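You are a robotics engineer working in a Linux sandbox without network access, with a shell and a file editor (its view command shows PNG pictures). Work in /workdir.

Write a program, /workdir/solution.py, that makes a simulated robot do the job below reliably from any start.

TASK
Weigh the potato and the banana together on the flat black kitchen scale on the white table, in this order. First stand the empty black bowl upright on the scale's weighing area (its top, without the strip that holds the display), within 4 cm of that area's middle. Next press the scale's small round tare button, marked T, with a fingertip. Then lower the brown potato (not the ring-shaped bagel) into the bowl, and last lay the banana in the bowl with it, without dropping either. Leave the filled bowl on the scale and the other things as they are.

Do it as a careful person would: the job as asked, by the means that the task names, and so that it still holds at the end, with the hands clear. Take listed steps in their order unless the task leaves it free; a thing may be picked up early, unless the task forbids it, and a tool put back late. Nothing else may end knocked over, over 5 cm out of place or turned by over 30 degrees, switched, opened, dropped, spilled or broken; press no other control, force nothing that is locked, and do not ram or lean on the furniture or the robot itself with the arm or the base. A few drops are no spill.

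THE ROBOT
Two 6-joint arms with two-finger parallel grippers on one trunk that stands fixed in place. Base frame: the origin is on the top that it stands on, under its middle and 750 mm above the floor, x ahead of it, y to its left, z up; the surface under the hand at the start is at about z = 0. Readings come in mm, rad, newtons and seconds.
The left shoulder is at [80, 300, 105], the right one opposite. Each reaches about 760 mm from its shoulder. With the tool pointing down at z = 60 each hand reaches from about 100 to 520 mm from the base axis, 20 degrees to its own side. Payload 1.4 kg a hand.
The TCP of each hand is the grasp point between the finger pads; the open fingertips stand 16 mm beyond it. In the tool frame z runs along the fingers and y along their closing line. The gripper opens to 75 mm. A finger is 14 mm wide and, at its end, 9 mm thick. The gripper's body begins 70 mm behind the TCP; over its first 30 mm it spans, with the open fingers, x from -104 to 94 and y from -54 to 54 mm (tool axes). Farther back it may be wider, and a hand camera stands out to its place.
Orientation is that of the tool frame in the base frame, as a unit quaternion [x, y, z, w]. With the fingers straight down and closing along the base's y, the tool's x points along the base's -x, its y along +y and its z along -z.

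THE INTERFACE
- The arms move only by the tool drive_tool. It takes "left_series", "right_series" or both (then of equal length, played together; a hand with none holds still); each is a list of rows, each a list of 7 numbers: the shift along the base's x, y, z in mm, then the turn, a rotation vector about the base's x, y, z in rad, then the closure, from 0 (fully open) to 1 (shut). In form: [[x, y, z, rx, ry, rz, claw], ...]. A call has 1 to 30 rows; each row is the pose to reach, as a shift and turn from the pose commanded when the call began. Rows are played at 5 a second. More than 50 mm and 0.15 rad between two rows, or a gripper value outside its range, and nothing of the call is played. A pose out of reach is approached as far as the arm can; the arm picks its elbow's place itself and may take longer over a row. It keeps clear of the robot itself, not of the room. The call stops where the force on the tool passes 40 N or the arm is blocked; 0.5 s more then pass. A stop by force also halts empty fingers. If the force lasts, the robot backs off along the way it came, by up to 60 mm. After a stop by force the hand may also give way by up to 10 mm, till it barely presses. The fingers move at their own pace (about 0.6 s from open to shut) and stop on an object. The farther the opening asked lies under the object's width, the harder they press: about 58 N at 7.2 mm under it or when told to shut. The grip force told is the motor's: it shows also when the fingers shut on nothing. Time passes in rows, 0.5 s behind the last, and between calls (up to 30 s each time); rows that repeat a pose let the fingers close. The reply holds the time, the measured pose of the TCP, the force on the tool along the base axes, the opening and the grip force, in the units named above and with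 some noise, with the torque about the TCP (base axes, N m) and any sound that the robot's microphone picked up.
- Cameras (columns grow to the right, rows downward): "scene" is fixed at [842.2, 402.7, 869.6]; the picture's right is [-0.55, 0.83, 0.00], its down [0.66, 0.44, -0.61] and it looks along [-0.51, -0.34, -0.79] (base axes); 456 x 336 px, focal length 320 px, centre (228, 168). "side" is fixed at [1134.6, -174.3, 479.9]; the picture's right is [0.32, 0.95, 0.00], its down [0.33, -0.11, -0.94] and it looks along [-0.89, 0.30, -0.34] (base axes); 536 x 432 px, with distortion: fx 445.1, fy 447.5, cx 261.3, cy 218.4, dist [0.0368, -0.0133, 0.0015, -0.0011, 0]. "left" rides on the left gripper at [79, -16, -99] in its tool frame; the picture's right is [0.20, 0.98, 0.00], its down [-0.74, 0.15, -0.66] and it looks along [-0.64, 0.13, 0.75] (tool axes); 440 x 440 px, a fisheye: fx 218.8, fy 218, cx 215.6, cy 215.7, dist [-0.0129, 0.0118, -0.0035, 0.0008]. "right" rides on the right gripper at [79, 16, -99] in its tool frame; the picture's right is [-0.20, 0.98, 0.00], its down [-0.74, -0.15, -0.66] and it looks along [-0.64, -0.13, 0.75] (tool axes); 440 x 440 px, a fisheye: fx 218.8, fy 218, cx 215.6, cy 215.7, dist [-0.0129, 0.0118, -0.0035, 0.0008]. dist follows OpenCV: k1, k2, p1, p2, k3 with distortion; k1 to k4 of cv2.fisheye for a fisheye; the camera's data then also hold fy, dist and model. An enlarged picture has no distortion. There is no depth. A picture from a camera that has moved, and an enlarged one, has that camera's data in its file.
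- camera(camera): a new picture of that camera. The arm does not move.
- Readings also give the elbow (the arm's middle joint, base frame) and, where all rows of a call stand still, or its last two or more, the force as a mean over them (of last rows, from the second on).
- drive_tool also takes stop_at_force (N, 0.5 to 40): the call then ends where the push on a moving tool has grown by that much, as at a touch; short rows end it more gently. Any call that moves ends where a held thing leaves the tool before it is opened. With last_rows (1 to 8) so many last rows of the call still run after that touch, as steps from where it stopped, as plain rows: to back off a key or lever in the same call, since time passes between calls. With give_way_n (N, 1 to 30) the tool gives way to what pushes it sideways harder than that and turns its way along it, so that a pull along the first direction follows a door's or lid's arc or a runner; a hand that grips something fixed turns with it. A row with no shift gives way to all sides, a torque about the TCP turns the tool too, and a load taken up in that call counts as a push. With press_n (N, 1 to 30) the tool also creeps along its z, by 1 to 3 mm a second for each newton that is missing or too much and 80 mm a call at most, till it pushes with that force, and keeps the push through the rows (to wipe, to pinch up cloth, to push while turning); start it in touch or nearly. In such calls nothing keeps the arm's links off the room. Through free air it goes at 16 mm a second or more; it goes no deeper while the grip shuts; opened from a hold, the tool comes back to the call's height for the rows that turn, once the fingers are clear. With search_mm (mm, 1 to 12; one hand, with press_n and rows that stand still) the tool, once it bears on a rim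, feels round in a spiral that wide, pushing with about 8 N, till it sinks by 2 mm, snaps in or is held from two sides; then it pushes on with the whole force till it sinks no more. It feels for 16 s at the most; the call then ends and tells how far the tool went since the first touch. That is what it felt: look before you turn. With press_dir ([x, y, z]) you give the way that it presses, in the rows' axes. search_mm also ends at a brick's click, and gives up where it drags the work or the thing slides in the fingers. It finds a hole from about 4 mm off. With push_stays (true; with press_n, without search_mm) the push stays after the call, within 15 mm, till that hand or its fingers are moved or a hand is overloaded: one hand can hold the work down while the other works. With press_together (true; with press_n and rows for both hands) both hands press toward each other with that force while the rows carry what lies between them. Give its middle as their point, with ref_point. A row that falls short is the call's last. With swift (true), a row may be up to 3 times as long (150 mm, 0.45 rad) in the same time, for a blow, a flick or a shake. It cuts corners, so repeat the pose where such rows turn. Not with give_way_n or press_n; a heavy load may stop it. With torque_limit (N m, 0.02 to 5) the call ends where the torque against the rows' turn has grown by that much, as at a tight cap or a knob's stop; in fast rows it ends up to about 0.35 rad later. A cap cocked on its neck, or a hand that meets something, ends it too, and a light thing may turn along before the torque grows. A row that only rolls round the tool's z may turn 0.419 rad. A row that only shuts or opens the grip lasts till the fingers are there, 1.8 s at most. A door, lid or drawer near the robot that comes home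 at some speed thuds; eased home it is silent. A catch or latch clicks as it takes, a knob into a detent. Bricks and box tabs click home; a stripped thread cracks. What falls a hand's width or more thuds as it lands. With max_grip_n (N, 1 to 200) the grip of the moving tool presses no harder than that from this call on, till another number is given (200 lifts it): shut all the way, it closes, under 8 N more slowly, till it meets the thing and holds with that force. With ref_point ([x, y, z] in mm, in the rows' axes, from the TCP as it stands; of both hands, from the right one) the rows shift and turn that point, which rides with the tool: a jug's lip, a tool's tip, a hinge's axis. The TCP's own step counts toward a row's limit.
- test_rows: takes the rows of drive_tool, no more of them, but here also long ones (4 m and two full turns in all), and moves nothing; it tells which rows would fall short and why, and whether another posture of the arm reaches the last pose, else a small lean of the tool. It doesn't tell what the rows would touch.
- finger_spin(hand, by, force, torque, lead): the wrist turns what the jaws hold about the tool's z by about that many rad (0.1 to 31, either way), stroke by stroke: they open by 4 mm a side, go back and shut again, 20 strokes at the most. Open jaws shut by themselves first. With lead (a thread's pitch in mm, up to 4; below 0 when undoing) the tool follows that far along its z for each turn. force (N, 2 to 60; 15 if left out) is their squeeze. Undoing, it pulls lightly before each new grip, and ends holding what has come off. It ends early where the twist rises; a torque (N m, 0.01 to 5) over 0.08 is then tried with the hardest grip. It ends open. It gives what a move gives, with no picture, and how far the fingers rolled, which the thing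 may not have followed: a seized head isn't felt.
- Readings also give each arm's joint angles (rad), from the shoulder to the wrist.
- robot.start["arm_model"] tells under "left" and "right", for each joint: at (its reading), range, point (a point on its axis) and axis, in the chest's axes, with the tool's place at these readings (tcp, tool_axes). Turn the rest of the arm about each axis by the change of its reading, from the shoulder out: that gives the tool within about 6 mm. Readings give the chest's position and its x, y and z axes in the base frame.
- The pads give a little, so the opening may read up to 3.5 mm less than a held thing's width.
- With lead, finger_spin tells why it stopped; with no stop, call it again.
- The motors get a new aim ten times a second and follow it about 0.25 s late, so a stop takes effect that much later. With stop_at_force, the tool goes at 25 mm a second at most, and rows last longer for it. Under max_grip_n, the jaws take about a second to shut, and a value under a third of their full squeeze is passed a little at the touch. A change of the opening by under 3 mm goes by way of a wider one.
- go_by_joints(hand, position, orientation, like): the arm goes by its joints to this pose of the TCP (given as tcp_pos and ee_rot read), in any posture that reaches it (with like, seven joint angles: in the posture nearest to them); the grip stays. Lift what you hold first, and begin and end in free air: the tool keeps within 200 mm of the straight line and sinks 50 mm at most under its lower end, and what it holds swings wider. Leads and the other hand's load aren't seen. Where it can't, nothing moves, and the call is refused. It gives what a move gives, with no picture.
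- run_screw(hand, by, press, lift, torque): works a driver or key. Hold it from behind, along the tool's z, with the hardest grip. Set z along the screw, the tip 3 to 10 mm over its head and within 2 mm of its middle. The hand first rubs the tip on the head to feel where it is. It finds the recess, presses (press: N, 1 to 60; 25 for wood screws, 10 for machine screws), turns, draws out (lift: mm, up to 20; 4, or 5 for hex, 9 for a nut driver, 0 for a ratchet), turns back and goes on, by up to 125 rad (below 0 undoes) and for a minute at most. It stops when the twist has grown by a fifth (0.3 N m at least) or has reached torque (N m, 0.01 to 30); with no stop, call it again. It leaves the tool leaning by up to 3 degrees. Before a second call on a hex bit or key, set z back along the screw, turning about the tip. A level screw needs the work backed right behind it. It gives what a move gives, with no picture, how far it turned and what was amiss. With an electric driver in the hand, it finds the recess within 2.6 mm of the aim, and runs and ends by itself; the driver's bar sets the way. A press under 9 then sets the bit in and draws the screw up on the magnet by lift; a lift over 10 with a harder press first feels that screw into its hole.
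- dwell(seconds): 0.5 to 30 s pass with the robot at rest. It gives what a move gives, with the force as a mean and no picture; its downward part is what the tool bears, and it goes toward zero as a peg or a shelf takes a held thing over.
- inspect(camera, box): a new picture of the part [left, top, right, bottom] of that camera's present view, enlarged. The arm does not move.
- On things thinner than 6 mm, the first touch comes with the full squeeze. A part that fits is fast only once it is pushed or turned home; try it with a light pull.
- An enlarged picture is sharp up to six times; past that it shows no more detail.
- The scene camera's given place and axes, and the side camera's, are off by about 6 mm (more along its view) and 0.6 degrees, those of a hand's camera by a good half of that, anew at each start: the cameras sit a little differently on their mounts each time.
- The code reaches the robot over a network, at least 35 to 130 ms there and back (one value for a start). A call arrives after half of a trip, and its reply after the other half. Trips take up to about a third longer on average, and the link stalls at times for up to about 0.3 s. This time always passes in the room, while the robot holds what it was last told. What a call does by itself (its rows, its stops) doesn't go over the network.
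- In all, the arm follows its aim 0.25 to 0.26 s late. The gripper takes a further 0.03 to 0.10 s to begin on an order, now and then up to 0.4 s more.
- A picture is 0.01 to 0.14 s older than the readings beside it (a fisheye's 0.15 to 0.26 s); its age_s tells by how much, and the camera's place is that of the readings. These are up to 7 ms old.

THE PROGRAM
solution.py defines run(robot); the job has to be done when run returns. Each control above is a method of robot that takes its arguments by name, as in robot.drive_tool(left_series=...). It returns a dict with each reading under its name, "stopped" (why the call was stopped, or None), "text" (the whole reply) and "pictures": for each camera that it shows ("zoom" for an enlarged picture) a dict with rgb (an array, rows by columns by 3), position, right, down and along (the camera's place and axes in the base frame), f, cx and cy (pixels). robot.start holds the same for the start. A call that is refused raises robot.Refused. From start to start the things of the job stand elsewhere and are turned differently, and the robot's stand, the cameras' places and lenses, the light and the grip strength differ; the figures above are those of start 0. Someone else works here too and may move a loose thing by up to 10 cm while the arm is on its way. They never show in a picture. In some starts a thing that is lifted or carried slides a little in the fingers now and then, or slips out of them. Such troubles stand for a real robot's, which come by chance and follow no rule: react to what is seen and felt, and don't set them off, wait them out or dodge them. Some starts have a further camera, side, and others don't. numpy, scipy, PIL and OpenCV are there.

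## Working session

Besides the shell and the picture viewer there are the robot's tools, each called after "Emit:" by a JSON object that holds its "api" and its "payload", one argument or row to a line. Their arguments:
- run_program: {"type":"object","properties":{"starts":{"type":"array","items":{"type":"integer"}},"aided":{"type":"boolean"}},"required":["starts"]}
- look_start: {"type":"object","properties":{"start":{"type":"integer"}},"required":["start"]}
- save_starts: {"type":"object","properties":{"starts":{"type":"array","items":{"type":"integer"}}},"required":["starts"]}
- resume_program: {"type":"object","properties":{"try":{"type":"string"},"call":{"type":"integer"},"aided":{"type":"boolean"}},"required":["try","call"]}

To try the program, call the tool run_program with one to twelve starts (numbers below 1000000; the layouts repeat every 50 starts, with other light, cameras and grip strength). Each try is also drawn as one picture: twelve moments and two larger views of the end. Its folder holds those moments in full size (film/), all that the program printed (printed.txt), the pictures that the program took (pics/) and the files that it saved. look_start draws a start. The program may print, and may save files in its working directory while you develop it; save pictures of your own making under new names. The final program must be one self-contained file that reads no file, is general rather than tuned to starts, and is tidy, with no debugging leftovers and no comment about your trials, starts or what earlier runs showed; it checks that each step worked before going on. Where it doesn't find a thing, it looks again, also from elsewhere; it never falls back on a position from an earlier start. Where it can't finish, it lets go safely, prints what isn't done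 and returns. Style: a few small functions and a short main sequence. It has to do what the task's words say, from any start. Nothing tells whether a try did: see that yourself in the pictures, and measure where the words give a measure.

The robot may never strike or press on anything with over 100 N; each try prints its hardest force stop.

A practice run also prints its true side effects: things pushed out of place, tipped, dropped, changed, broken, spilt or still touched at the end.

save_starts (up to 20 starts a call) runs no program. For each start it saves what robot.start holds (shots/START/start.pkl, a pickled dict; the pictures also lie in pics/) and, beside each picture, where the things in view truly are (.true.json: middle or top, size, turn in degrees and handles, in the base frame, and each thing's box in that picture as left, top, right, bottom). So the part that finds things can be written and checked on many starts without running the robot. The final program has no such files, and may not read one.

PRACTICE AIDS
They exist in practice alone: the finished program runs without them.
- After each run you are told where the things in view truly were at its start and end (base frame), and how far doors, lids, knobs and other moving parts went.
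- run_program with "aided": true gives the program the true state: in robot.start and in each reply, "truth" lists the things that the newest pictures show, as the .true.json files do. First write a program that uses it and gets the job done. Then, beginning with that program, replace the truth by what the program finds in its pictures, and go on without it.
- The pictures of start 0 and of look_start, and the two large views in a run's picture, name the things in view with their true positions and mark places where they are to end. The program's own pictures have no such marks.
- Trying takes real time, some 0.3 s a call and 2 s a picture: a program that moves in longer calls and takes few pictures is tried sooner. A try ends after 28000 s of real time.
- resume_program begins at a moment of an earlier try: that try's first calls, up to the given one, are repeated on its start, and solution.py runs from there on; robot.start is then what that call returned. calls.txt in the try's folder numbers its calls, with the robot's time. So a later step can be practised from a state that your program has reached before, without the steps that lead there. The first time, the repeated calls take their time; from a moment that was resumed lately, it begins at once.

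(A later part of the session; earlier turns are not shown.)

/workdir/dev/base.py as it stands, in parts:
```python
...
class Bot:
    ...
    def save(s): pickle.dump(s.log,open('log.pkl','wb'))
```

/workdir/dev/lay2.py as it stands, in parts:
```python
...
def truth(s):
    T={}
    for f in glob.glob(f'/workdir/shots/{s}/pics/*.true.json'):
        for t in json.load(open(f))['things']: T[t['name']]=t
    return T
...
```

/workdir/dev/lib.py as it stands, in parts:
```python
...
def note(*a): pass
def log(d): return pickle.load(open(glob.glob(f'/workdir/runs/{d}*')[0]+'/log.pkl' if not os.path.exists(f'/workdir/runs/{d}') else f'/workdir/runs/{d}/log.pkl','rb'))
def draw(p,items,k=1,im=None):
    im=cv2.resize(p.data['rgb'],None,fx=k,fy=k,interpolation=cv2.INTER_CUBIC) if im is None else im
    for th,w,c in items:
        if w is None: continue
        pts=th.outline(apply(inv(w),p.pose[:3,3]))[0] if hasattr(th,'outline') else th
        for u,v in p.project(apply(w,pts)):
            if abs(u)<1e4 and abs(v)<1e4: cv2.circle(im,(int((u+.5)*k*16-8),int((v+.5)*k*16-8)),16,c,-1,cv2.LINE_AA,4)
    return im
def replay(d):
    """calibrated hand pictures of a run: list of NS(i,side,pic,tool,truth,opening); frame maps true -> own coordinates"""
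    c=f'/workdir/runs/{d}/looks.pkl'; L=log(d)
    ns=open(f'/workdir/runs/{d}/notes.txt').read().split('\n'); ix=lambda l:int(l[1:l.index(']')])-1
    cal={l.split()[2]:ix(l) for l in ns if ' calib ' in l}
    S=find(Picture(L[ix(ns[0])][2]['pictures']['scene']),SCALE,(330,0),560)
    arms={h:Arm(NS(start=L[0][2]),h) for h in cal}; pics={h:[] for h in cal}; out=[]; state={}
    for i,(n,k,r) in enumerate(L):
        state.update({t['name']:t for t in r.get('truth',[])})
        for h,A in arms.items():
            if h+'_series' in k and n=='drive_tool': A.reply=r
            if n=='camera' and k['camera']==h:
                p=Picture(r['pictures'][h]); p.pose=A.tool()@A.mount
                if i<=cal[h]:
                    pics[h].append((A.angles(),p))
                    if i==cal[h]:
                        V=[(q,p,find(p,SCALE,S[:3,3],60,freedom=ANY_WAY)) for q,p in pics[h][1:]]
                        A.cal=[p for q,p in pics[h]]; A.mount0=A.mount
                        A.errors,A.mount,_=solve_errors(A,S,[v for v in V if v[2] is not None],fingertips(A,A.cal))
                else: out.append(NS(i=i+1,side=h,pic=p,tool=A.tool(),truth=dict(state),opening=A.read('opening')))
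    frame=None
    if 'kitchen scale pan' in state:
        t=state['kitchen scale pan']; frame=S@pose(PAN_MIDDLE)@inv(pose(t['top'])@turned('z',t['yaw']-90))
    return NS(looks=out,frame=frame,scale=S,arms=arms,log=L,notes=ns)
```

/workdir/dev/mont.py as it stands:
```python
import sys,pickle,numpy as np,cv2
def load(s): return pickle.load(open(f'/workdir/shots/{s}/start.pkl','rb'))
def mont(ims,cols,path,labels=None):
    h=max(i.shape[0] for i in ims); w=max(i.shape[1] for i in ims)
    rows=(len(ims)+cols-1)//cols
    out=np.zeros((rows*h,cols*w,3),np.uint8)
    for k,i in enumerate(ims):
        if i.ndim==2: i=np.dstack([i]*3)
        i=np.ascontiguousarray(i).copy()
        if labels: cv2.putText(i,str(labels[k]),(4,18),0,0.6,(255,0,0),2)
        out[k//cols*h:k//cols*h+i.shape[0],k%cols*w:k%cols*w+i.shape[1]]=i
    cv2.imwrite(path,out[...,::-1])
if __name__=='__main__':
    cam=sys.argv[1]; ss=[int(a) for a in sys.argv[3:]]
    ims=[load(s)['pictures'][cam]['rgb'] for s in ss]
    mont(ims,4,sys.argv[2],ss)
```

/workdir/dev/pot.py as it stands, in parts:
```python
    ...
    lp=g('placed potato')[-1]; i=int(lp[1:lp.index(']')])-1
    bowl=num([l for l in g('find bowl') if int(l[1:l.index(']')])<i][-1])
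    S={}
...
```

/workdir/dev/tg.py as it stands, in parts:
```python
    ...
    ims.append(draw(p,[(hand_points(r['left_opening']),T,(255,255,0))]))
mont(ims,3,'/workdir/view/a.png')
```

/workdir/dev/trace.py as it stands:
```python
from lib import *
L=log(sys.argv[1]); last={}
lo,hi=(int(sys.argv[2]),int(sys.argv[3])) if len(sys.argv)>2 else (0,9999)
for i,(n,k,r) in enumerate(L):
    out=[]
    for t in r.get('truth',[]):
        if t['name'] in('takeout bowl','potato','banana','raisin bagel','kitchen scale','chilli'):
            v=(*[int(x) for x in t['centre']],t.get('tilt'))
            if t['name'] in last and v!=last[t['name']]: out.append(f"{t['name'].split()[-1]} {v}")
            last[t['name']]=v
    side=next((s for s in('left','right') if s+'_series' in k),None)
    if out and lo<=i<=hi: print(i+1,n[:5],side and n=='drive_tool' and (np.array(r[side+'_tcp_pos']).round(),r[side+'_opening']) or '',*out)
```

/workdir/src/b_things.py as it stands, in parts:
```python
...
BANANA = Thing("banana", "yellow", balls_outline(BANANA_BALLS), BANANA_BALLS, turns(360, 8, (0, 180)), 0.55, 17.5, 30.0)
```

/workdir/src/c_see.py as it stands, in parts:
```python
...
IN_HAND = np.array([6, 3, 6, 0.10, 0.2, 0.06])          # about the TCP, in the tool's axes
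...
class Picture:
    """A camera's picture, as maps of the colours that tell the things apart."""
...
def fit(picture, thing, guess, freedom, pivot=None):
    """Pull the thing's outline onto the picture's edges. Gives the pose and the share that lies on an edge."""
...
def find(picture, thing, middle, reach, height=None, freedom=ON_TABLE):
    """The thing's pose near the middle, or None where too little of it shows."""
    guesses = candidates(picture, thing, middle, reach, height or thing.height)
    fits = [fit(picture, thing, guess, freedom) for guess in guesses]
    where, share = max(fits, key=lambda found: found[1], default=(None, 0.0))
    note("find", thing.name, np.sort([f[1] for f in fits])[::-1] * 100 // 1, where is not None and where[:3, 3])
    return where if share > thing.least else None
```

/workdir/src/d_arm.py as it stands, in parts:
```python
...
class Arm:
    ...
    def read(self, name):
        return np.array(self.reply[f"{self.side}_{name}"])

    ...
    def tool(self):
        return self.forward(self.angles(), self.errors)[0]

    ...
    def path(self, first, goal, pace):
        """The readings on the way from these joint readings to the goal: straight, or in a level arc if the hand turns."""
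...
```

Emit:
{"api": "run_program", "payload": {
  "starts": [1,3,8,9,11,17,18,28],
  "aided": true
}}

```text
start 1: the program ran to its end; ended at 245 s after 132 calls; force stops 0; side effects: none; picture: runs/010_start1/film.png
truly, at the start (base frame, mm): takeout bowl middle [240.0, 309.0, 35.0], turned 125.0 degrees; kitchen scale pan top [412.0, 30.0, 18.0], turned 90.0 degrees; kitchen scale tare button middle [516.0, 85.0, 19.0], slid to -0.0 (shut 0.0, open 2.0); potato middle [358.0, -155.0, 24.0], turned -81.0 degrees; banana middle [205.0, 108.0, 16.0]; wide usb plug middle [404.0, -338.0, 3.0], turned 40.0 degrees; cross screwdriver middle [340.0, -510.0, 15.0], turned -172.0 degrees; raisin bagel middle [240.0, -93.0, 19.0]; kitchen scale middle [430.0, 30.0, 9.0], turned 90.0 degrees; chilli middle [241.0, 22.0, 9.0], turned 180.0 degrees; long usb cable middle [112.0, -420.0, 2.0]; carrot middle [360.0, 650.0, 16.0], turned -105.0 degrees; apple middle [230.0, 590.0, 33.0], turned -150.0 degrees; laptop power button middle [280.0, -629.0, 9.0], slid to -0.0 (shut 0.0, open 2.0); onion middle [120.0, 550.0, 39.0], turned -170.0 degrees
truly, at the end (base frame, mm): takeout bowl middle [417.0, 36.0, 53.0], turned 131.0 degrees; kitchen scale pan top [412.0, 30.0, 18.0], turned 90.0 degrees; kitchen scale tare button middle [516.0, 85.0, 19.0], slid to -0.0 (shut 0.0, open 2.0); potato middle [429.0, 30.0, 46.0], turned -142.0 degrees; banana middle [427.0, 70.0, 62.0]; cross screwdriver middle [340.0, -510.0, 15.0], turned -172.0 degrees; apple middle [230.0, 590.0, 33.0], turned -150.0 degrees; long usb cable middle [112.0, -420.0, 2.0]; wide usb plug middle [404.0, -338.0, 3.0], turned 40.0 degrees; onion middle [120.0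, 550.0, 39.0], turned -170.0 degrees; laptop power button middle [280.0, -629.0, 9.0], slid to -0.0 (shut 0.0, open 2.0); carrot middle [360.0, 650.0, 16.0], turned -105.0 degrees; pencil middle [114.0, -670.0, 4.0], turned 156.0 degrees; paper cup middle [-20.0, 530.0, 56.0], turned 180.0 degrees; laptop lid middle [212.0, -795.0, 121.0], turned to 108.1 degrees (shut 0.0, open 125.0); laptop middle [357.0, -795.0, 8.0], turned 90.0 degrees
truly, parts that move: kitchen scale tare button slides from 0 (shut) to 2 (open) mm: -0 at the start, -0 to 2 on the way, -0 at the end; laptop power button slides from 0 (shut) to 2 (open) mm: -0 at the start, -0 to -0 on the way, -0 at the end; laptop lid turns from 0 (shut) to 125 (open) degrees: 108.1 at the start, 108.1 to 108.1 on the way, 108.1 at the end; clamp release lever turns from 0 (shut) to 20 (open) degrees: -0 at the start, -0 to -0 on the way, -0 at the end
Done: the potato and the banana are in the tared bowl on the scale.

start 3: the program ran to its end; ended at 248 s after 134 calls; force stops 0; side effects: none; picture: runs/010_start3/film.png
truly, at the start (base frame, mm): takeout bowl middle [448.0, 273.0, 35.0], turned 79.0 degrees; kitchen scale pan top [362.0, -20.0, 18.0], turned 90.0 degrees; kitchen scale tare button middle [466.0, 35.0, 19.0], slid to -0.0 (shut 0.0, open 2.0); potato middle [288.0, -174.0, 24.0], turned 4.0 degrees; banana middle [155.0, 58.0, 16.0]; wide usb plug middle [354.0, -388.0, 3.0], turned 40.0 degrees; raisin bagel middle [190.0, -143.0, 19.0]; kitchen scale middle [380.0, -20.0, 9.0], turned 90.0 degrees; cross screwdriver middle [290.0, -560.0, 15.0], turned -172.0 degrees; carrot middle [310.0, 600.0, 16.0], turned -105.0 degrees; apple middle [180.0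, 540.0, 33.0], turned -150.0 degrees; chilli middle [191.0, -28.0, 9.0], turned 180.0 degrees; onion middle [70.0, 500.0, 39.0], turned -170.0 degrees; long usb cable middle [62.0, -470.0, 2.0]
truly, at the end (base frame, mm): takeout bowl middle [375.0, -29.0, 53.0], turned 74.0 degrees; kitchen scale pan top [362.0, -20.0, 18.0], turned 90.0 degrees; kitchen scale tare button middle [466.0, 35.0, 19.0], slid to -0.0 (shut 0.0, open 2.0); potato middle [378.0, -42.0, 46.0], turned -6.0 degrees; banana middle [405.0, -12.0, 63.0]; apple middle [180.0, 540.0, 33.0], turned -150.0 degrees; wide usb plug middle [354.0, -388.0, 3.0], turned 40.0 degrees; cross screwdriver middle [290.0, -560.0, 15.0], turned -172.0 degrees; carrot middle [310.0, 600.0, 16.0], turned -105.0 degrees; onion middle [70.0, 500.0, 39.0], turned -170.0 degrees; long usb cable middle [62.0, -470.0, 2.0]; raisin bagel middle [190.0, -143.0, 19.0]; tape wad middle [-45.0, -458.0, 4.0], turned 150.0 degrees; masking tape middle [340.0, 760.0, 13.0], turned -180.0 degrees; paper cup middle [-70.0, 480.0, 56.0], turned 180.0 degrees; pencil middle [64.0, -720.0, 4.0], turned 156.0 degrees
truly, parts that move: kitchen scale tare button slides from 0 (shut) to 2 (open) mm: -0 at the start, -0 to 2 on the way, -0 at the end; laptop lid turns from 0 (shut) to 125 (open) degrees: 108.1 at the start, 108.1 to 108.1 on the way, 108.1 at the end; laptop power button slides from 0 (shut) to 2 (open) mm: -0 at the start, -0 to -0 on the way, -0 at the end
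Done: the potato and the banana are in the tared bowl on the scale.

start 8: the program ran to its end; ended at 253 s after 135 calls; force stops 0; side effects: none; picture: runs/010_start8/film.png
truly, at the start (base frame, mm): takeout bowl middle [408.0, -147.0, 35.0], turned 174.0 degrees; kitchen scale pan top [238.0, 120.0, 18.0], turned -90.0 degrees; kitchen scale tare button middle [134.0, 65.0, 19.0], slid to -0.0 (shut 0.0, open 2.0); potato middle [244.0, 332.0, 24.0], turned 40.0 degrees; banana middle [445.0, 42.0, 16.0]; raisin bagel middle [410.0, 243.0, 19.0]; apple middle [420.0, -440.0, 33.0], turned 30.0 degrees; onion middle [530.0, -400.0, 39.0], turned 10.0 degrees; chilli middle [409.0, 128.0, 9.0], turned 0.0 degrees; carrot middle [290.0, -500.0, 16.0], turned 75.0 degrees; wide usb plug middle [246.0, 488.0, 3.0], turned -140.0 degrees; kitchen scale middle [220.0, 120.0, 9.0], turned -90.0 degrees; paper cup middle [670.0, -380.0, 56.0], turned 0.0 degrees; long usb cable middle [538.0, 570.0, 2.0]; dinner plate middle [600.0, -600.0, 13.0], turned 0.0 degrees; hex key middle [390.0, -670.0, 3.0], turned 85.0 degrees
truly, at the end (base frame, mm): takeout bowl middle [244.0, 128.0, 53.0], turned 177.0 degrees; kitchen scale pan top [238.0, 120.0, 18.0], turned -90.0 degrees; kitchen scale tare button middle [134.0, 65.0, 19.0], slid to -0.0 (shut 0.0, open 2.0); potato middle [233.0, 125.0, 46.0], turned -60.0 degrees; banana middle [274.0, 110.0, 63.0]; carrot middle [290.0, -500.0, 16.0], turned 75.0 degrees; wide usb plug middle [246.0, 488.0, 3.0], turned -140.0 degrees; apple middle [420.0, -440.0, 33.0], turned 30.0 degrees; masking tape middle [260.0, -660.0, 13.0], turned 0.0 degrees; raisin bagel middle [410.0, 243.0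, 19.0]; onion middle [530.0, -400.0, 39.0], turned 10.0 degrees; hex key middle [390.0, -670.0, 3.0], turned 85.0 degrees; long usb cable middle [538.0, 570.0, 2.0]; kitchen scale middle [220.0, 120.0, 9.0], turned -90.0 degrees; chilli middle [409.0, 128.0, 9.0], turned 0.0 degrees; dinner plate middle [600.0, -600.0, 13.0], turned 0.0 degrees
truly, parts that move: kitchen scale tare button slides from 0 (shut) to 2 (open) mm: -0 at the start, -0 to 1.9 on the way, -0 at the end; laptop power button slides from 0 (shut) to 2 (open) mm: -0 at the start, -0 to -0 on the way, -0 at the end; clamp release lever turns from 0 (shut) to 20 (open) degrees: -0 at the start, -0 to -0 on the way, -0 at the end
Done: the potato and the banana are in the tared bowl on the scale.

start 9: the program ran to its end; ended at 260 s after 133 calls; force stops 0; side effects: none; picture: runs/010_start9/film.png
truly, at the start (base frame, mm): takeout bowl middle [391.0, -161.0, 35.0], turned 64.0 degrees; kitchen scale pan top [238.0, 120.0, 18.0], turned -90.0 degrees; kitchen scale tare button middle [134.0, 65.0, 19.0], slid to -0.0 (shut 0.0, open 2.0); potato middle [231.0, 371.0, 24.0], turned 9.0 degrees; banana middle [445.0, 42.0, 16.0]; raisin bagel middle [410.0, 243.0, 19.0]; apple middle [420.0, -440.0, 33.0], turned 30.0 degrees; onion middle [530.0, -400.0, 39.0], turned 10.0 degrees; chilli middle [409.0, 128.0, 9.0], turned 0.0 degrees; carrot middle [290.0, -500.0, 16.0], turned 75.0 degrees; wide usb plug middle [246.0, 488.0, 3.0], turned -140.0 degrees; kitchen scale middle [220.0, 120.0, 9.0], turned -90.0 degrees; paper cup middle [670.0, -380.0, 56.0], turned 0.0 degrees; long usb cable middle [538.0, 570.0, 2.0]; dinner plate middle [600.0, -600.0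, 13.0], turned 0.0 degrees; hex key middle [390.0, -670.0, 3.0], turned 85.0 degrees
truly, at the end (base frame, mm): takeout bowl middle [242.0, 128.0, 53.0], turned 78.0 degrees; kitchen scale pan top [238.0, 120.0, 18.0], turned -90.0 degrees; kitchen scale tare button middle [134.0, 65.0, 19.0], slid to -0.0 (shut 0.0, open 2.0); potato middle [231.0, 128.0, 46.0], turned -90.0 degrees; banana middle [272.0, 109.0, 62.0]; carrot middle [290.0, -500.0, 16.0], turned 75.0 degrees; wide usb plug middle [246.0, 488.0, 3.0], turned -140.0 degrees; apple middle [420.0, -440.0, 33.0], turned 30.0 degrees; cross screwdriver middle [310.0, 660.0, 15.0], turned 8.0 degrees; masking tape middle [260.0, -660.0, 13.0], turned 0.0 degrees; onion middle [530.0, -400.0, 39.0], turned 10.0 degrees; raisin bagel middle [410.0, 243.0, 19.0]; hex key middle [390.0, -670.0, 3.0], turned 85.0 degrees; long usb cable middle [538.0, 570.0, 2.0]; kitchen scale middle [220.0, 120.0, 9.0], turned -90.0 degrees; chilli middle [409.0, 128.0, 9.0], turned 0.0 degrees
truly, parts that move: kitchen scale tare button slides from 0 (shut) to 2 (open) mm: -0 at the start, -0 to 2 on the way, -0 at the end; laptop power button slides from 0 (shut) to 2 (open) mm: -0 at the start, -0 to -0 on the way, -0 at the end
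Done: the potato and the banana are in the tared bowl on the scale.

start 11: the program ran to its end; ended at 252 s after 135 calls; force stops 0; side effects: none; picture: runs/010_start11/film.png
truly, at the start (base frame, mm): takeout bowl middle [416.0, 299.0, 35.0], turned 159.0 degrees; kitchen scale pan top [412.0, -20.0, 18.0], turned 90.0 degrees; kitchen scale tare button middle [516.0, 35.0, 19.0], slid to -0.0 (shut 0.0, open 2.0); potato middle [510.0, -214.0, 24.0], turned 67.0 degrees; banana middle [205.0, 58.0, 16.0]; wide usb plug middle [404.0, -388.0, 3.0], turned 40.0 degrees; raisin bagel middle [240.0, -143.0, 19.0]; cross screwdriver middle [340.0, -560.0, 15.0], turned -172.0 degrees; carrot middle [360.0, 600.0, 16.0], turned -105.0 degrees; kitchen scale middle [430.0, -20.0, 9.0], turned 90.0 degrees; apple middle [230.0, 540.0, 33.0], turned -150.0 degrees; chilli middle [241.0, -28.0, 9.0], turned 180.0 degrees; onion middle [120.0, 500.0, 39.0], turned -170.0 degrees; long usb cable middle [112.0, -470.0, 2.0]; laptop power button middle [280.0, -679.0, 9.0], slid to -0.0 (shut 0.0, open 2.0); tape wad middle [5.0, -458.0, 4.0], turned 150.0 degrees
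truly, at the end (base frame, mm): takeout bowl middle [418.0, -30.0, 53.0], turned 150.0 degrees; kitchen scale pan top [412.0, -20.0, 18.0], turned 90.0 degrees; kitchen scale tare button middle [516.0, 35.0, 19.0], slid to -0.0 (shut 0.0, open 2.0); potato middle [423.0, -51.0, 46.0], turned 10.0 degrees; banana middle [442.0, -6.0, 62.0]; apple middle [230.0, 540.0, 33.0], turned -150.0 degrees; cross screwdriver middle [340.0, -560.0, 15.0], turned -172.0 degrees; onion middle [120.0, 500.0, 39.0], turned -170.0 degrees; wide usb plug middle [404.0, -388.0, 3.0], turned 40.0 degrees; carrot middle [360.0, 600.0, 16.0], turned -105.0 degrees; long usb cable middle [112.0, -470.0, 2.0]; tape wad middle [5.0, -458.0, 4.0], turned 150.0 degrees; paper cup middle [-20.0, 480.0, 56.0], turned 180.0 degrees; raisin bagel middle [240.0, -143.0, 19.0]; pencil middle [114.0, -720.0, 4.0], turned 156.0 degrees; hex key middle [260.0, 770.0, 3.0], turned -95.0 degrees
truly, parts that move: kitchen scale tare button slides from 0 (shut) to 2 (open) mm: -0 at the start, -0 to 2 on the way, -0 at the end; laptop power button slides from 0 (shut) to 2 (open) mm: -0 at the start, -0 to -0 on the way, -0 at the end; laptop lid turns from 0 (shut) to 125 (open) degrees: 108.1 at the start, 108.1 to 108.1 on the way, 108.1 at the end
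Done: the potato and the banana are in the tared bowl on the scale.

start 17: the program ran to its end; ended at 240 s after 128 calls; force stops 0; side effects: none; picture: runs/010_start17/film.png
truly, at the start (base frame, mm): takeout bowl middle [305.0, 351.0, 35.0], turned 165.0 degrees; kitchen scale pan top [362.0, 30.0, 18.0], turned 90.0 degrees; kitchen scale tare button middle [466.0, 85.0, 19.0], slid to -0.0 (shut 0.0, open 2.0); potato middle [239.0, -208.0, 24.0], turned 35.0 degrees; banana middle [155.0, 108.0, 16.0]; wide usb plug middle [354.0, -338.0, 3.0], turned 40.0 degrees; cross screwdriver middle [290.0, -510.0, 15.0], turned -172.0 degrees; kitchen scale middle [380.0, 30.0, 9.0], turned 90.0 degrees; raisin bagel middle [190.0, -93.0, 19.0]; carrot middle [310.0, 650.0, 16.0], turned -105.0 degrees; chilli middle [191.0, 22.0, 9.0], turned 180.0 degrees; apple middle [180.0, 590.0, 33.0], turned -150.0 degrees; long usb cable middle [62.0, -420.0, 2.0]; onion middle [70.0, 550.0, 39.0], turned -170.0 degrees
truly, at the end (base frame, mm): takeout bowl middle [368.0, 30.0, 53.0], turned 168.0 degrees; kitchen scale pan top [362.0, 30.0, 18.0], turned 90.0 degrees; potato middle [376.0, 12.0, 46.0], turned 60.0 degrees; banana middle [378.0, 63.0, 62.0]; cross screwdriver middle [290.0, -510.0, 15.0], turned -172.0 degrees; wide usb plug middle [354.0, -338.0, 3.0], turned 40.0 degrees; apple middle [180.0, 590.0, 33.0], turned -150.0 degrees; carrot middle [310.0, 650.0, 16.0], turned -105.0 degrees; laptop power button middle [230.0, -629.0, 9.0], slid to -0.0 (shut 0.0, open 2.0); onion middle [70.0, 550.0, 39.0], turned -170.0 degrees; long usb cable middle [62.0, -420.0, 2.0]; pencil middle [64.0, -670.0, 4.0], turned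 156.0 degrees; tape wad middle [-45.0, -408.0, 4.0], turned 150.0 degrees; paper cup middle [-70.0, 530.0, 56.0], turned 180.0 degrees; laptop lid middle [162.0, -795.0, 121.0], turned to 108.1 degrees (shut 0.0, open 125.0); laptop middle [307.0, -795.0, 8.0], turned 90.0 degrees
truly, parts that move: kitchen scale tare button slides from 0 (shut) to 2 (open) mm: -0 at the start, -0 to 2 on the way, -0 at the end; laptop lid turns from 0 (shut) to 125 (open) degrees: 108.1 at the start, 108.1 to 108.1 on the way, 108.1 at the end; laptop power button slides from 0 (shut) to 2 (open) mm: -0 at the start, -0 to -0 on the way, -0 at the end; clamp jaw slides from -27 (shut) to 30 (open) mm: -0.8 at the start, -0.8 to -0.8 on the way, -0.8 at the end; clamp release lever turns from 0 (shut) to 20 (open) degrees: -0 at the start, -0 to -0 on the way, -0 at the end
Done: the potato and the banana are in the tared bowl on the scale.

start 18: the program ran to its end; ended at 251 s after 126 calls; force stops 0; side effects: none; picture: runs/010_start18/film.png
truly, at the start (base frame, mm): takeout bowl middle [247.0, 311.0, 35.0], turned 100.0 degrees; kitchen scale pan top [412.0, 30.0, 18.0], turned 90.0 degrees; kitchen scale tare button middle [516.0, 85.0, 19.0], slid to -0.0 (shut 0.0, open 2.0); potato middle [496.0, -196.0, 24.0], turned 74.0 degrees; banana middle [205.0, 108.0, 16.0]; wide usb plug middle [404.0, -338.0, 3.0], turned 40.0 degrees; cross screwdriver middle [340.0, -510.0, 15.0], turned -172.0 degrees; raisin bagel middle [240.0, -93.0, 19.0]; kitchen scale middle [430.0, 30.0, 9.0], turned 90.0 degrees; chilli middle [241.0, 22.0, 9.0], turned 180.0 degrees; long usb cable middle [112.0, -420.0, 2.0]; carrot middle [360.0, 650.0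, 16.0], turned -105.0 degrees; apple middle [230.0, 590.0, 33.0], turned -150.0 degrees; laptop power button middle [280.0, -629.0, 9.0], slid to -0.0 (shut 0.0, open 2.0); onion middle [120.0, 550.0, 39.0], turned -170.0 degrees; tape wad middle [5.0, -408.0, 4.0], turned 150.0 degrees
truly, at the end (base frame, mm): takeout bowl middle [423.0, 39.0, 53.0], turned 100.0 degrees; kitchen scale pan top [412.0, 30.0, 18.0], turned 90.0 degrees; kitchen scale tare button middle [516.0, 85.0, 19.0], slid to -0.0 (shut 0.0, open 2.0); potato middle [433.0, 28.0, 46.0], turned 70.0 degrees; banana middle [427.0, 74.0, 63.0]; cross screwdriver middle [340.0, -510.0, 15.0], turned -172.0 degrees; apple middle [230.0, 590.0, 33.0], turned -150.0 degrees; long usb cable middle [112.0, -420.0, 2.0]; wide usb plug middle [404.0, -338.0, 3.0], turned 40.0 degrees; onion middle [120.0, 550.0, 39.0], turned -170.0 degrees; laptop power button middle [280.0, -629.0, 9.0], slid to -0.0 (shut 0.0, open 2.0); tape wad middle [5.0, -408.0, 4.0], turned 150.0 degrees; pencil middle [114.0, -670.0, 4.0], turned 156.0 degrees; paper cup middle [-20.0, 530.0, 56.0], turned 180.0 degrees; laptop lid middle [212.0, -795.0, 121.0], turned to 108.1 degrees (shut 0.0, open 125.0); raisin bagel middle [240.0, -93.0, 19.0]
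truly, parts that move: kitchen scale tare button slides from 0 (shut) to 2 (open) mm: -0 at the start, -0 to 2 on the way, -0 at the end; laptop power button slides from 0 (shut) to 2 (open) mm: -0 at the start, -0 to -0 on the way, -0 at the end; laptop lid turns from 0 (shut) to 125 (open) degrees: 108.1 at the start, 108.1 to 108.1 on the way, 108.1 at the end
Done: the potato and the banana are in the tared bowl on the scale.

start 28: the program ran to its end; ended at 247 s after 134 calls; force stops 0; side effects: none; picture: runs/010_start28/film.png
truly, at the start (base frame, mm): takeout bowl middle [510.0, 298.0, 35.0], turned -9.0 degrees; kitchen scale pan top [412.0, 30.0, 18.0], turned 90.0 degrees; kitchen scale tare button middle [516.0, 85.0, 19.0], slid to -0.0 (shut 0.0, open 2.0); potato middle [416.0, -156.0, 24.0], turned -54.0 degrees; banana middle [205.0, 108.0, 16.0]; wide usb plug middle [404.0, -338.0, 3.0], turned 40.0 degrees; cross screwdriver middle [340.0, -510.0, 15.0], turned -172.0 degrees; raisin bagel middle [240.0, -93.0, 19.0]; kitchen scale middle [430.0, 30.0, 9.0], turned 90.0 degrees; chilli middle [241.0, 22.0, 9.0], turned 180.0 degrees; long usb cable middle [112.0, -420.0, 2.0]; carrot middle [360.0, 650.0, 16.0], turned -105.0 degrees; apple middle [230.0, 590.0, 33.0], turned -150.0 degrees; laptop power button middle [280.0, -629.0, 9.0], slid to -0.0 (shut 0.0, open 2.0); onion middle [120.0, 550.0, 39.0], turned -170.0 degrees; tape wad middle [5.0, -408.0, 4.0], turned 150.0 degrees
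truly, at the end (base frame, mm): takeout bowl middle [425.0, 40.0, 53.0], turned -17.0 degrees; kitchen scale pan top [412.0, 30.0, 18.0], turned 90.0 degrees; kitchen scale tare button middle [516.0, 85.0, 19.0], slid to -0.0 (shut 0.0, open 2.0); potato middle [435.0, 26.0, 46.0], turned 51.0 degrees; banana middle [442.0, 72.0, 64.0]; cross screwdriver middle [340.0, -510.0, 15.0], turned -172.0 degrees; apple middle [230.0, 590.0, 33.0], turned -150.0 degrees; long usb cable middle [112.0, -420.0, 2.0]; onion middle [120.0, 550.0, 39.0], turned -170.0 degrees; wide usb plug middle [404.0, -338.0, 3.0], turned 40.0 degrees; laptop power button middle [280.0, -629.0, 9.0], slid to -0.0 (shut 0.0, open 2.0); carrot middle [360.0, 650.0, 16.0], turned -105.0 degrees; tape wad middle [5.0, -408.0, 4.0], turned 150.0 degrees; pencil middle [114.0, -670.0, 4.0], turned 156.0 degrees; paper cup middle [-20.0, 530.0, 56.0], turned 180.0 degrees; laptop lid middle [212.0, -795.0, 121.0], turned to 108.1 degrees (shut 0.0, open 125.0)
truly, parts that move: kitchen scale tare button slides from 0 (shut) to 2 (open) mm: -0 at the start, -0 to 2 on the way, -0 at the end; laptop power button slides from 0 (shut) to 2 (open) mm: -0 at the start, -0 to -0 on the way, -0 at the end; laptop lid turns from 0 (shut) to 125 (open) degrees: 108.1 at the start, 108.1 to 108.1 on the way, 108.1 at the end
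Done: the potato and the banana are in the tared bowl on the scale.
```

```bash
cd /workdir/dev; cat > rep.py <<'E'
from lib import *
import re
for d in sorted(glob.glob(f'/workdir/runs/{sys.argv[1]}*'),key=lambda s:int(s.split('start')[1])):
    L=pickle.load(open(d+'/log.pkl','rb')); ns=open(d+'/notes.txt').read().split('\n')
    ix=lambda key:[int(l[1:l.index(']')])-1 for l in ns if key in l]
    S={}; H=[]
    for n,k,r in L: S.update({t['name']:t for t in r.get('truth',[])}); H.append(dict(S))
    s=os.path.basename(d)
    if H[-1]:
        c=lambda i,n:np.array(H[min(i,len(H)-1)][n]['centre'])
        pan=np.array(H[-1]['kitchen scale pan']['top'][:2]); off=lambda i:(c(i,'takeout bowl')[:2]-pan).astype(int)
        try:
            b,p,a=(ix('placed '+n)[-1] for n in('bowl','potato','banana'))
            tilt=lambda i,j:max(h['takeout bowl']['tilt'] for h in H[i:j])
            s+=f" bowl z{c(b,'takeout bowl')[2]:.0f} t{tilt(b,b+1)} {off(b+4)} t{tilt(b+4,p-3)} pot z{c(p,'potato')[2]:.0f} t{tilt(p-3,p+4)} {off(p+4)} ban z{c(a,'banana')[2]:.0f}>{c(a+1,'banana')[2]:.0f}>{c(9999,'banana')[2]:.0f} t{tilt(p+4,9999)} {off(9999)}"
        except IndexError: s+=' incomplete'
        first={}
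        for h in H:
            for n,t in h.items():
                if 'centre' in t and n not in('takeout bowl','potato','banana'): first.setdefault(n,np.array(t['centre']))
        s+=''.join(f' MOVED {n} {norm(c(9999,n)-v):.0f}' for n,v in first.items() if norm(c(9999,n)-v)>2)
    sh=lambda key:[int(float(re.findall(r'\[ *(-?[\d.]+)',l[l.index(key):])[0])) for l in ns if key in l and '[]' not in l]
    print(s); print('    bowl',sh('find bowl'),'pot',sh('find potato'),'ban',sh('find banana'),'hand',[l.split()[3] for l in ns if 'in hand' in l],'tips',[l.split()[3]+'/'+l.split()[4] for l in ns if ' calib' in l])
    for l in ns:
        if ('!!' in l and 'None [\'heard: click' not in l) or (' seen' in l and norm(np.array(l.split('[')[2].split(']')[0].split(),float))>15) or 'pressed False' in l: print('      ',l[:170])
E
python3 rep.py 010
```

```text
010_start1 bowl z54 t1 [ 5 -1] t0 pot z46 t0 [6 0] ban z76>62>62 t1 [5 6]
    bowl [94, 88, 80, 48, 77, 34, 74] pot [99, 90, 86] ban [99, 99, 96] hand ['0.85', '0.81', '0.85', '0.94'] tips ['2/0.33', '2/0.52']
010_start3 bowl z55 t2 [  2 -13] t2 pot z47 t0 [  6 -11] ban z78>64>63 t2 [13 -9]
    bowl [67, 93, 24, 81, 51, 77, 44, 49] pot [99, 96, 84] ban [99, 99, 97] hand ['0.97', '0.92', '0.82', '0.95'] tips ['2/0.32', '2/0.39']
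010_start8 bowl z55 t3 [ 8 11] t0 pot z49 t0 [7 8] ban z68>64>63 t0 [6 8]
    bowl [97, 92, 66, 47, 73, 30, 66] pot [97, 99, 88] ban [99, 99, 98] hand ['0.92', '0.88', '0.08', '0.09'] tips ['2/0.27', '0/0.20']
       [65]    !! drive_tool stopped in row 8 (left hand): the force on the tool changed by as much as was asked; the commanded pose now lies on the row's line, as far along as 
010_start9 bowl z54 t2 [ 5 15] t0 pot z50 t0 [ 3 14] ban z95>64>62 t0 [4 8]
    bowl [91, 84, 37, 52, 54, 73, 26, 63] pot [99, 99, 88] ban [99, 99, 95] hand ['1.00', '0.88', '0.44', '0.51'] tips ['2/0.20', '2/0.36']
       [69]    !! drive_tool stopped in row 7 (left hand): the force on the tool changed by as much as was asked; the commanded pose now lies on the row's line, as far along as 
010_start11 bowl z54 t1 [ -1 -14] t0 pot z47 t0 [  3 -14] ban z75>63>62 t2 [  6 -10]
    bowl [95, 88, 61, 44, 80, 45, 55] pot [99, 93, 99] ban [99, 99, 97] hand ['0.88', '0.92', '0.76', '0.97'] tips ['2/0.52', '2/0.34']
010_start17 bowl z54 t2 [ 4 -4] t0 pot z51 t0 [ 8 -3] ban z76>63>62 t0 [6 0]
    bowl [98, 80, 63, 30, 55, 41, 51] pot [99, 95, 99] ban [99, 99, 98] hand ['0.85', '0.86', '0.88', '0.96'] tips ['2/0.25', '2/0.79']
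010_start18 bowl z54 t1 [4 1] t0 pot z46 t0 [9 3] ban z78>65>63 t5 [11  9]
    bowl [92, 79, 82, 73, 38, 66, 44, 44] pot [99, 96, 99] ban [99, 99, 97] hand ['0.82', '0.82', '0.92', '0.98'] tips ['2/0.30', '2/0.35']
       [34] seen [71.3 20.4 -5.8] [ 0.8  0.7 -0. ]
010_start28 bowl z56 t3 [ 4 -5] t0 pot z49 t0 [10 -3] ban z78>66>64 t2 [13 10]
    bowl [61, 81, 55, 33, 70, 34, 70] pot [99, 99, 94] ban [99, 99, 97] hand ['1.00', '0.94', '0.86', '0.96'] tips ['2/0.39', '2/0.38']
```

```bash
cd /workdir/dev; for s in 8 9; do tail -22 ../runs/010_start$s/notes.txt | cut -c1-130| grep -v passes; python3 trace.py 010_start$s 108 200; done; cat > x2.py <<'E'
from lib import *
ims=[]
for d in ('010_start8','010_start9'):
    R=replay(d)
    ims+=[lk.pic.data['rgb'] for lk in R.looks[-4:-1]]
from PIL import Image
Image.fromarray(np.vstack([np.hstack(ims[:3]),np.hstack(ims[3:6])])).save('/workdir/view/a.png')
E
python3 x2.py
```

```text
[106] find bowl [73. 73. 15. 13.] [246.3 118.3  88. ]
[106] bowl off 10.17
[106] area potato 2606.854
[106] find potato [88. 87. 83. 37.] [236.8 114.1  46. ]
[108] find banana [99. 99. 81. 31.] [448.8  32.6  17.5]
[111] plan banana left 35.10 [420.4  18.6  28.2] [ 12.2   9.2 -54.9] [271.   81.   98.4] [  9.5 -17.6 -53.4]
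[114] find banana [98. 97. 46. 38.] [444.6  28.5  17.5]
[114] seen [-4.3 -4.1 -0. ] [-0.   0.  -0.8]
[117] lower [-0.5  0.1 -0.6] [-2.5  2.3 -0.4]
[118] gripped 29.0 20.1
[120] in hand 0.08 [-11.   -0.1  20.6] [ 21.4 -11.7   6.9] 27.4
[124] in hand 0.09 [-6.3 -3.  16. ] [ 24.8 -10.    7.9] 26.9
[124] find bowl [30. 16. 12.] [247.6 117.   88. ]
[129] lower [-0.7  0.3 -0. ] [ 1.  -0.5  1.1]
[129] placed banana [275.8 101.5  69.9]
[135] find bowl [66. 66. 13.] [246.4 118.9  88. ]
[135] bowl off 10.65
[135] area banana 5101.1636
[135] area potato 2599.431
118 drive (array([419.,  34.,  28.]), 29.0) banana (445, 41, 17, None)
119 drive (array([420.,  33.,  60.]), 27.4) banana (445, 41, 47, None)
121 drive (array([419.,  33., 127.]), 27.6) banana (446, 39, 119, None)
122 drive (array([274.,  99., 171.]), 27.0) banana (271, 115, 149, None)
123 drive (array([274.,  96., 172.]), 26.9) banana (273, 111, 149, None)
125 drive (array([272.,  97., 113.]), 26.9) banana (271, 113, 90, None)
126 drive (array([274.,  96., 112.]), 26.9) banana (273, 112, 90, None)
127 drive (array([277.,  95.,  92.]), 26.9) bowl (244, 129, 53, 0) banana (276, 111, 70, None)
128 drive (array([275.,  94.,  89.]), 26.9) bowl (244, 128, 53, 0) banana (274, 112, 69, None)
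129 drive (array([275.,  96.,  89.]), 26.9) banana (273, 112, 68, None)
130 drive (array([274.,  96.,  89.]), 33.9) potato (233, 125, 46, 10) banana (273, 110, 64, None)
131 drive (array([270., 106., 115.]), 33.9) banana (274, 110, 63, None)
[98] lower [-0.2 -0.5 -0.8] [-0.4  0.4 -1. ]
[98] placed potato [224.4 135.4  50. ]
[105] find bowl [73. 73. 15. 13.] [229.4 126.7  88. ]
[105] bowl off 13.91
[105] area potato 2832.5596
[105] find potato [88. 86. 86. 48.] [227.7 127.9  46. ]
[108] find banana [99. 99. 83. 60.] [437.9  31.2  17.5]
[109] plan banana left 33.21 [411.1  19.   20.9] [ 11.8  -0.7 -55.8] [236.6  80.3  97.6] [ 12.6 -33.4 -44.4]
[112] find banana [95. 95. 51. 43.] [435.6  31.1  17.5]
[112] seen [-2.3 -0.1 -0. ] [-0.  -0.  -1.9]
[118] lower [ 0.4 -0.1  0.1] [-1.3  0.7  1. ]
[119] gripped 30.8 21.1
[121] in hand 0.44 [-6.2 -2.9  7.6] [16.4 -5.8  6.2] 30.1
[124] in hand 0.51 [0.7 0.3 8. ] [15.9 -9.9 10.9] 30.2
[124] find bowl [26. 16. 11.] [230.6 125.   88. ]
[128] lower [-0.7  0.2 -0.5] [ 0.7 -0.7  1. ]
[128] placed banana [258.4  98.3  78.2]
[133] find bowl [63. 15. 15.] [232.6 121.7  88. ]
[133] bowl off 10.07
[133] area banana 5217.375
[133] area potato 2728.815
119 drive (array([419.,  33.,  18.]), 30.8) banana (446, 39, 17, None)
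120 drive (array([420.,  33.,  46.]), 30.1) banana (447, 38, 43, None)
122 drive (array([419.,  33., 131.]), 30.2) banana (446, 38, 131, None)
123 drive (array([246.,  85., 177.]), 30.2) banana (259, 104, 160, None)
125 drive (array([271.,  84., 196.]), 30.2) banana (272, 104, 174, None)
126 drive (array([267.,  83., 139.]), 30.1) banana (268, 107, 118, None)
127 drive (array([270.,  85., 137.]), 30.1) banana (271, 108, 116, None)
128 drive (array([270.,  84., 114.]), 30.1) potato (239, 136, 47, 5) banana (272, 109, 95, None)
129 drive (array([270.,  85., 114.]), 36.7) bowl (242, 128, 53, 0) potato (231, 128, 46, 10) banana (272, 109, 64, None)
130 drive (array([277.,  94., 141.]), 36.7) banana (272, 109, 63, None)
131 drive (array([277.,  94., 141.]), 74.9) banana (272, 109, 62, None)
```

View /workdir/view/a.png

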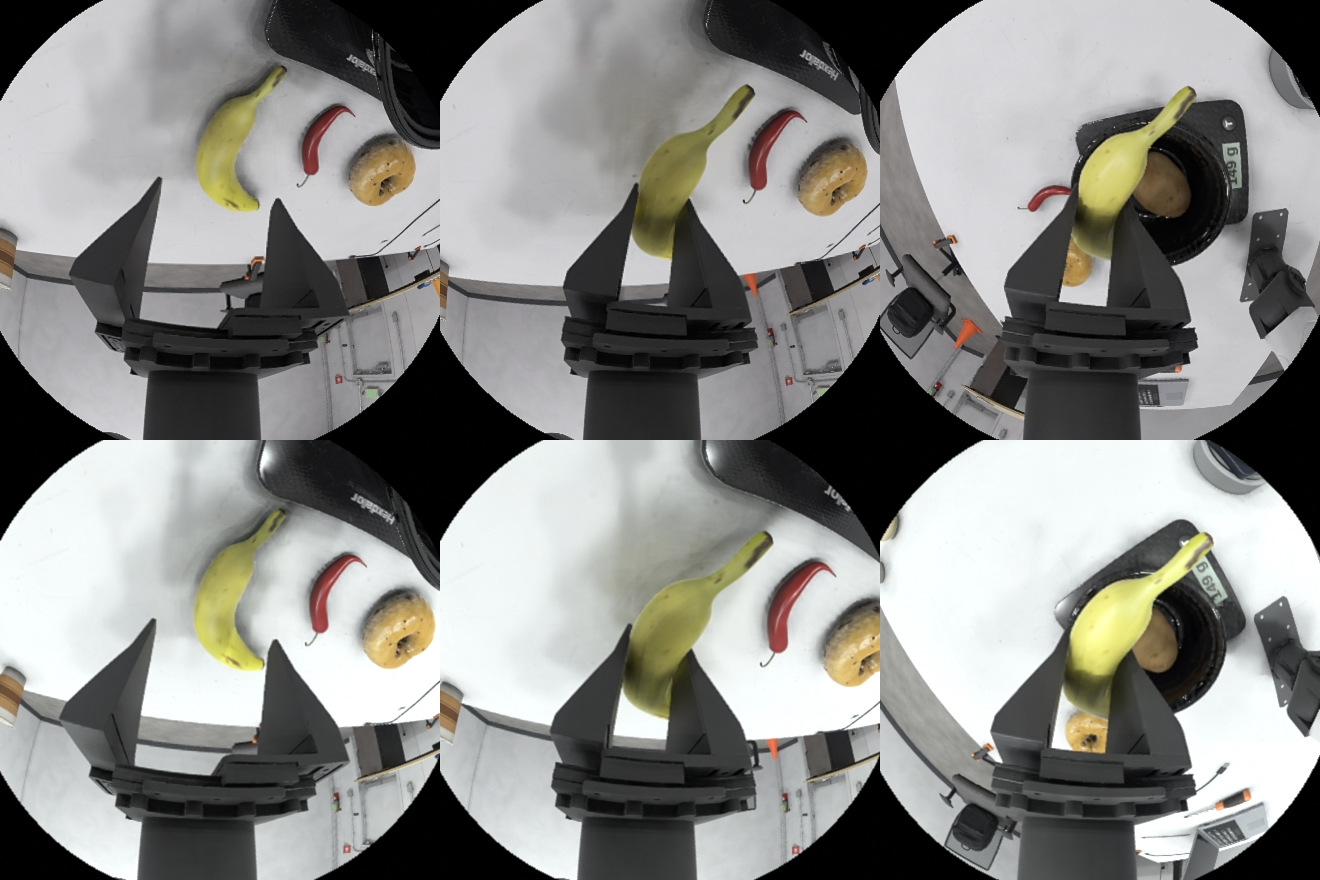

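```bash
cd /workdir/dev; cat > inhand.py <<'E'
from lib import *
out=[]
for d in sorted(glob.glob('/workdir/runs/009*')+glob.glob('/workdir/runs/010*')+glob.glob('/workdir/runs/008_start[468]')):
    d=os.path.basename(d); R=replay(d)
    ix=lambda key:[int(l[1:l.index(']')])-1 for l in R.notes if key in l]
    g=ix('gripped')[-1]; lk0=[l for l in R.looks if l.i-1<g][-1]; A=R.arms[lk0.side]; A.reply=R.log[g][2]
    seen=find(lk0.pic,BANANA,A.tool()[:3,3],130,17.5); hold=inv(seen)@A.tool()
    T0={t['name']:t for t in R.log[g][2]['truth']}.get('banana',lk0.truth['banana'])
    for lk in [l for l in R.looks if l.i-1>g and 20<l.opening<40]:
        out.append(dict(d=d,i=lk.i,data=lk.pic.data,pose=lk.pic.pose,tool=lk.tool,hold=hold,op=lk.opening,t=lk.truth['banana'],t0=lk0.truth['banana'],seen=seen,frame=R.frame))
pickle.dump(out,open('inhand.pkl','wb'))
E
python3 inhand.py; cat > x2.py <<'E'
from lib import *
ims=[]
for o in pickle.load(open('inhand.pkl','rb')):
    if (o['d'],o['i']) in [('010_start8',120),('010_start8',124),('010_start9',121),('010_start9',124)] or o['d']=='010_start1':
        p=Picture(o['data']); p.pose=o['pose']; w=o['tool']@inv(o['hold'])
        f,s=fit(p,BANANA,w,IN_HAND,o['tool'])
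        im=draw(p,[(BANANA,w,(0,0,255)),(BANANA,f,(255,0,0))],2)
        ims.append(im[120:600,240:720])
from PIL import Image
Image.fromarray(np.vstack([np.hstack(ims[:3]),np.hstack(ims[3:6])])).save('/workdir/view/a.png')
E
python3 x2.py
```

```text
(no output)
```

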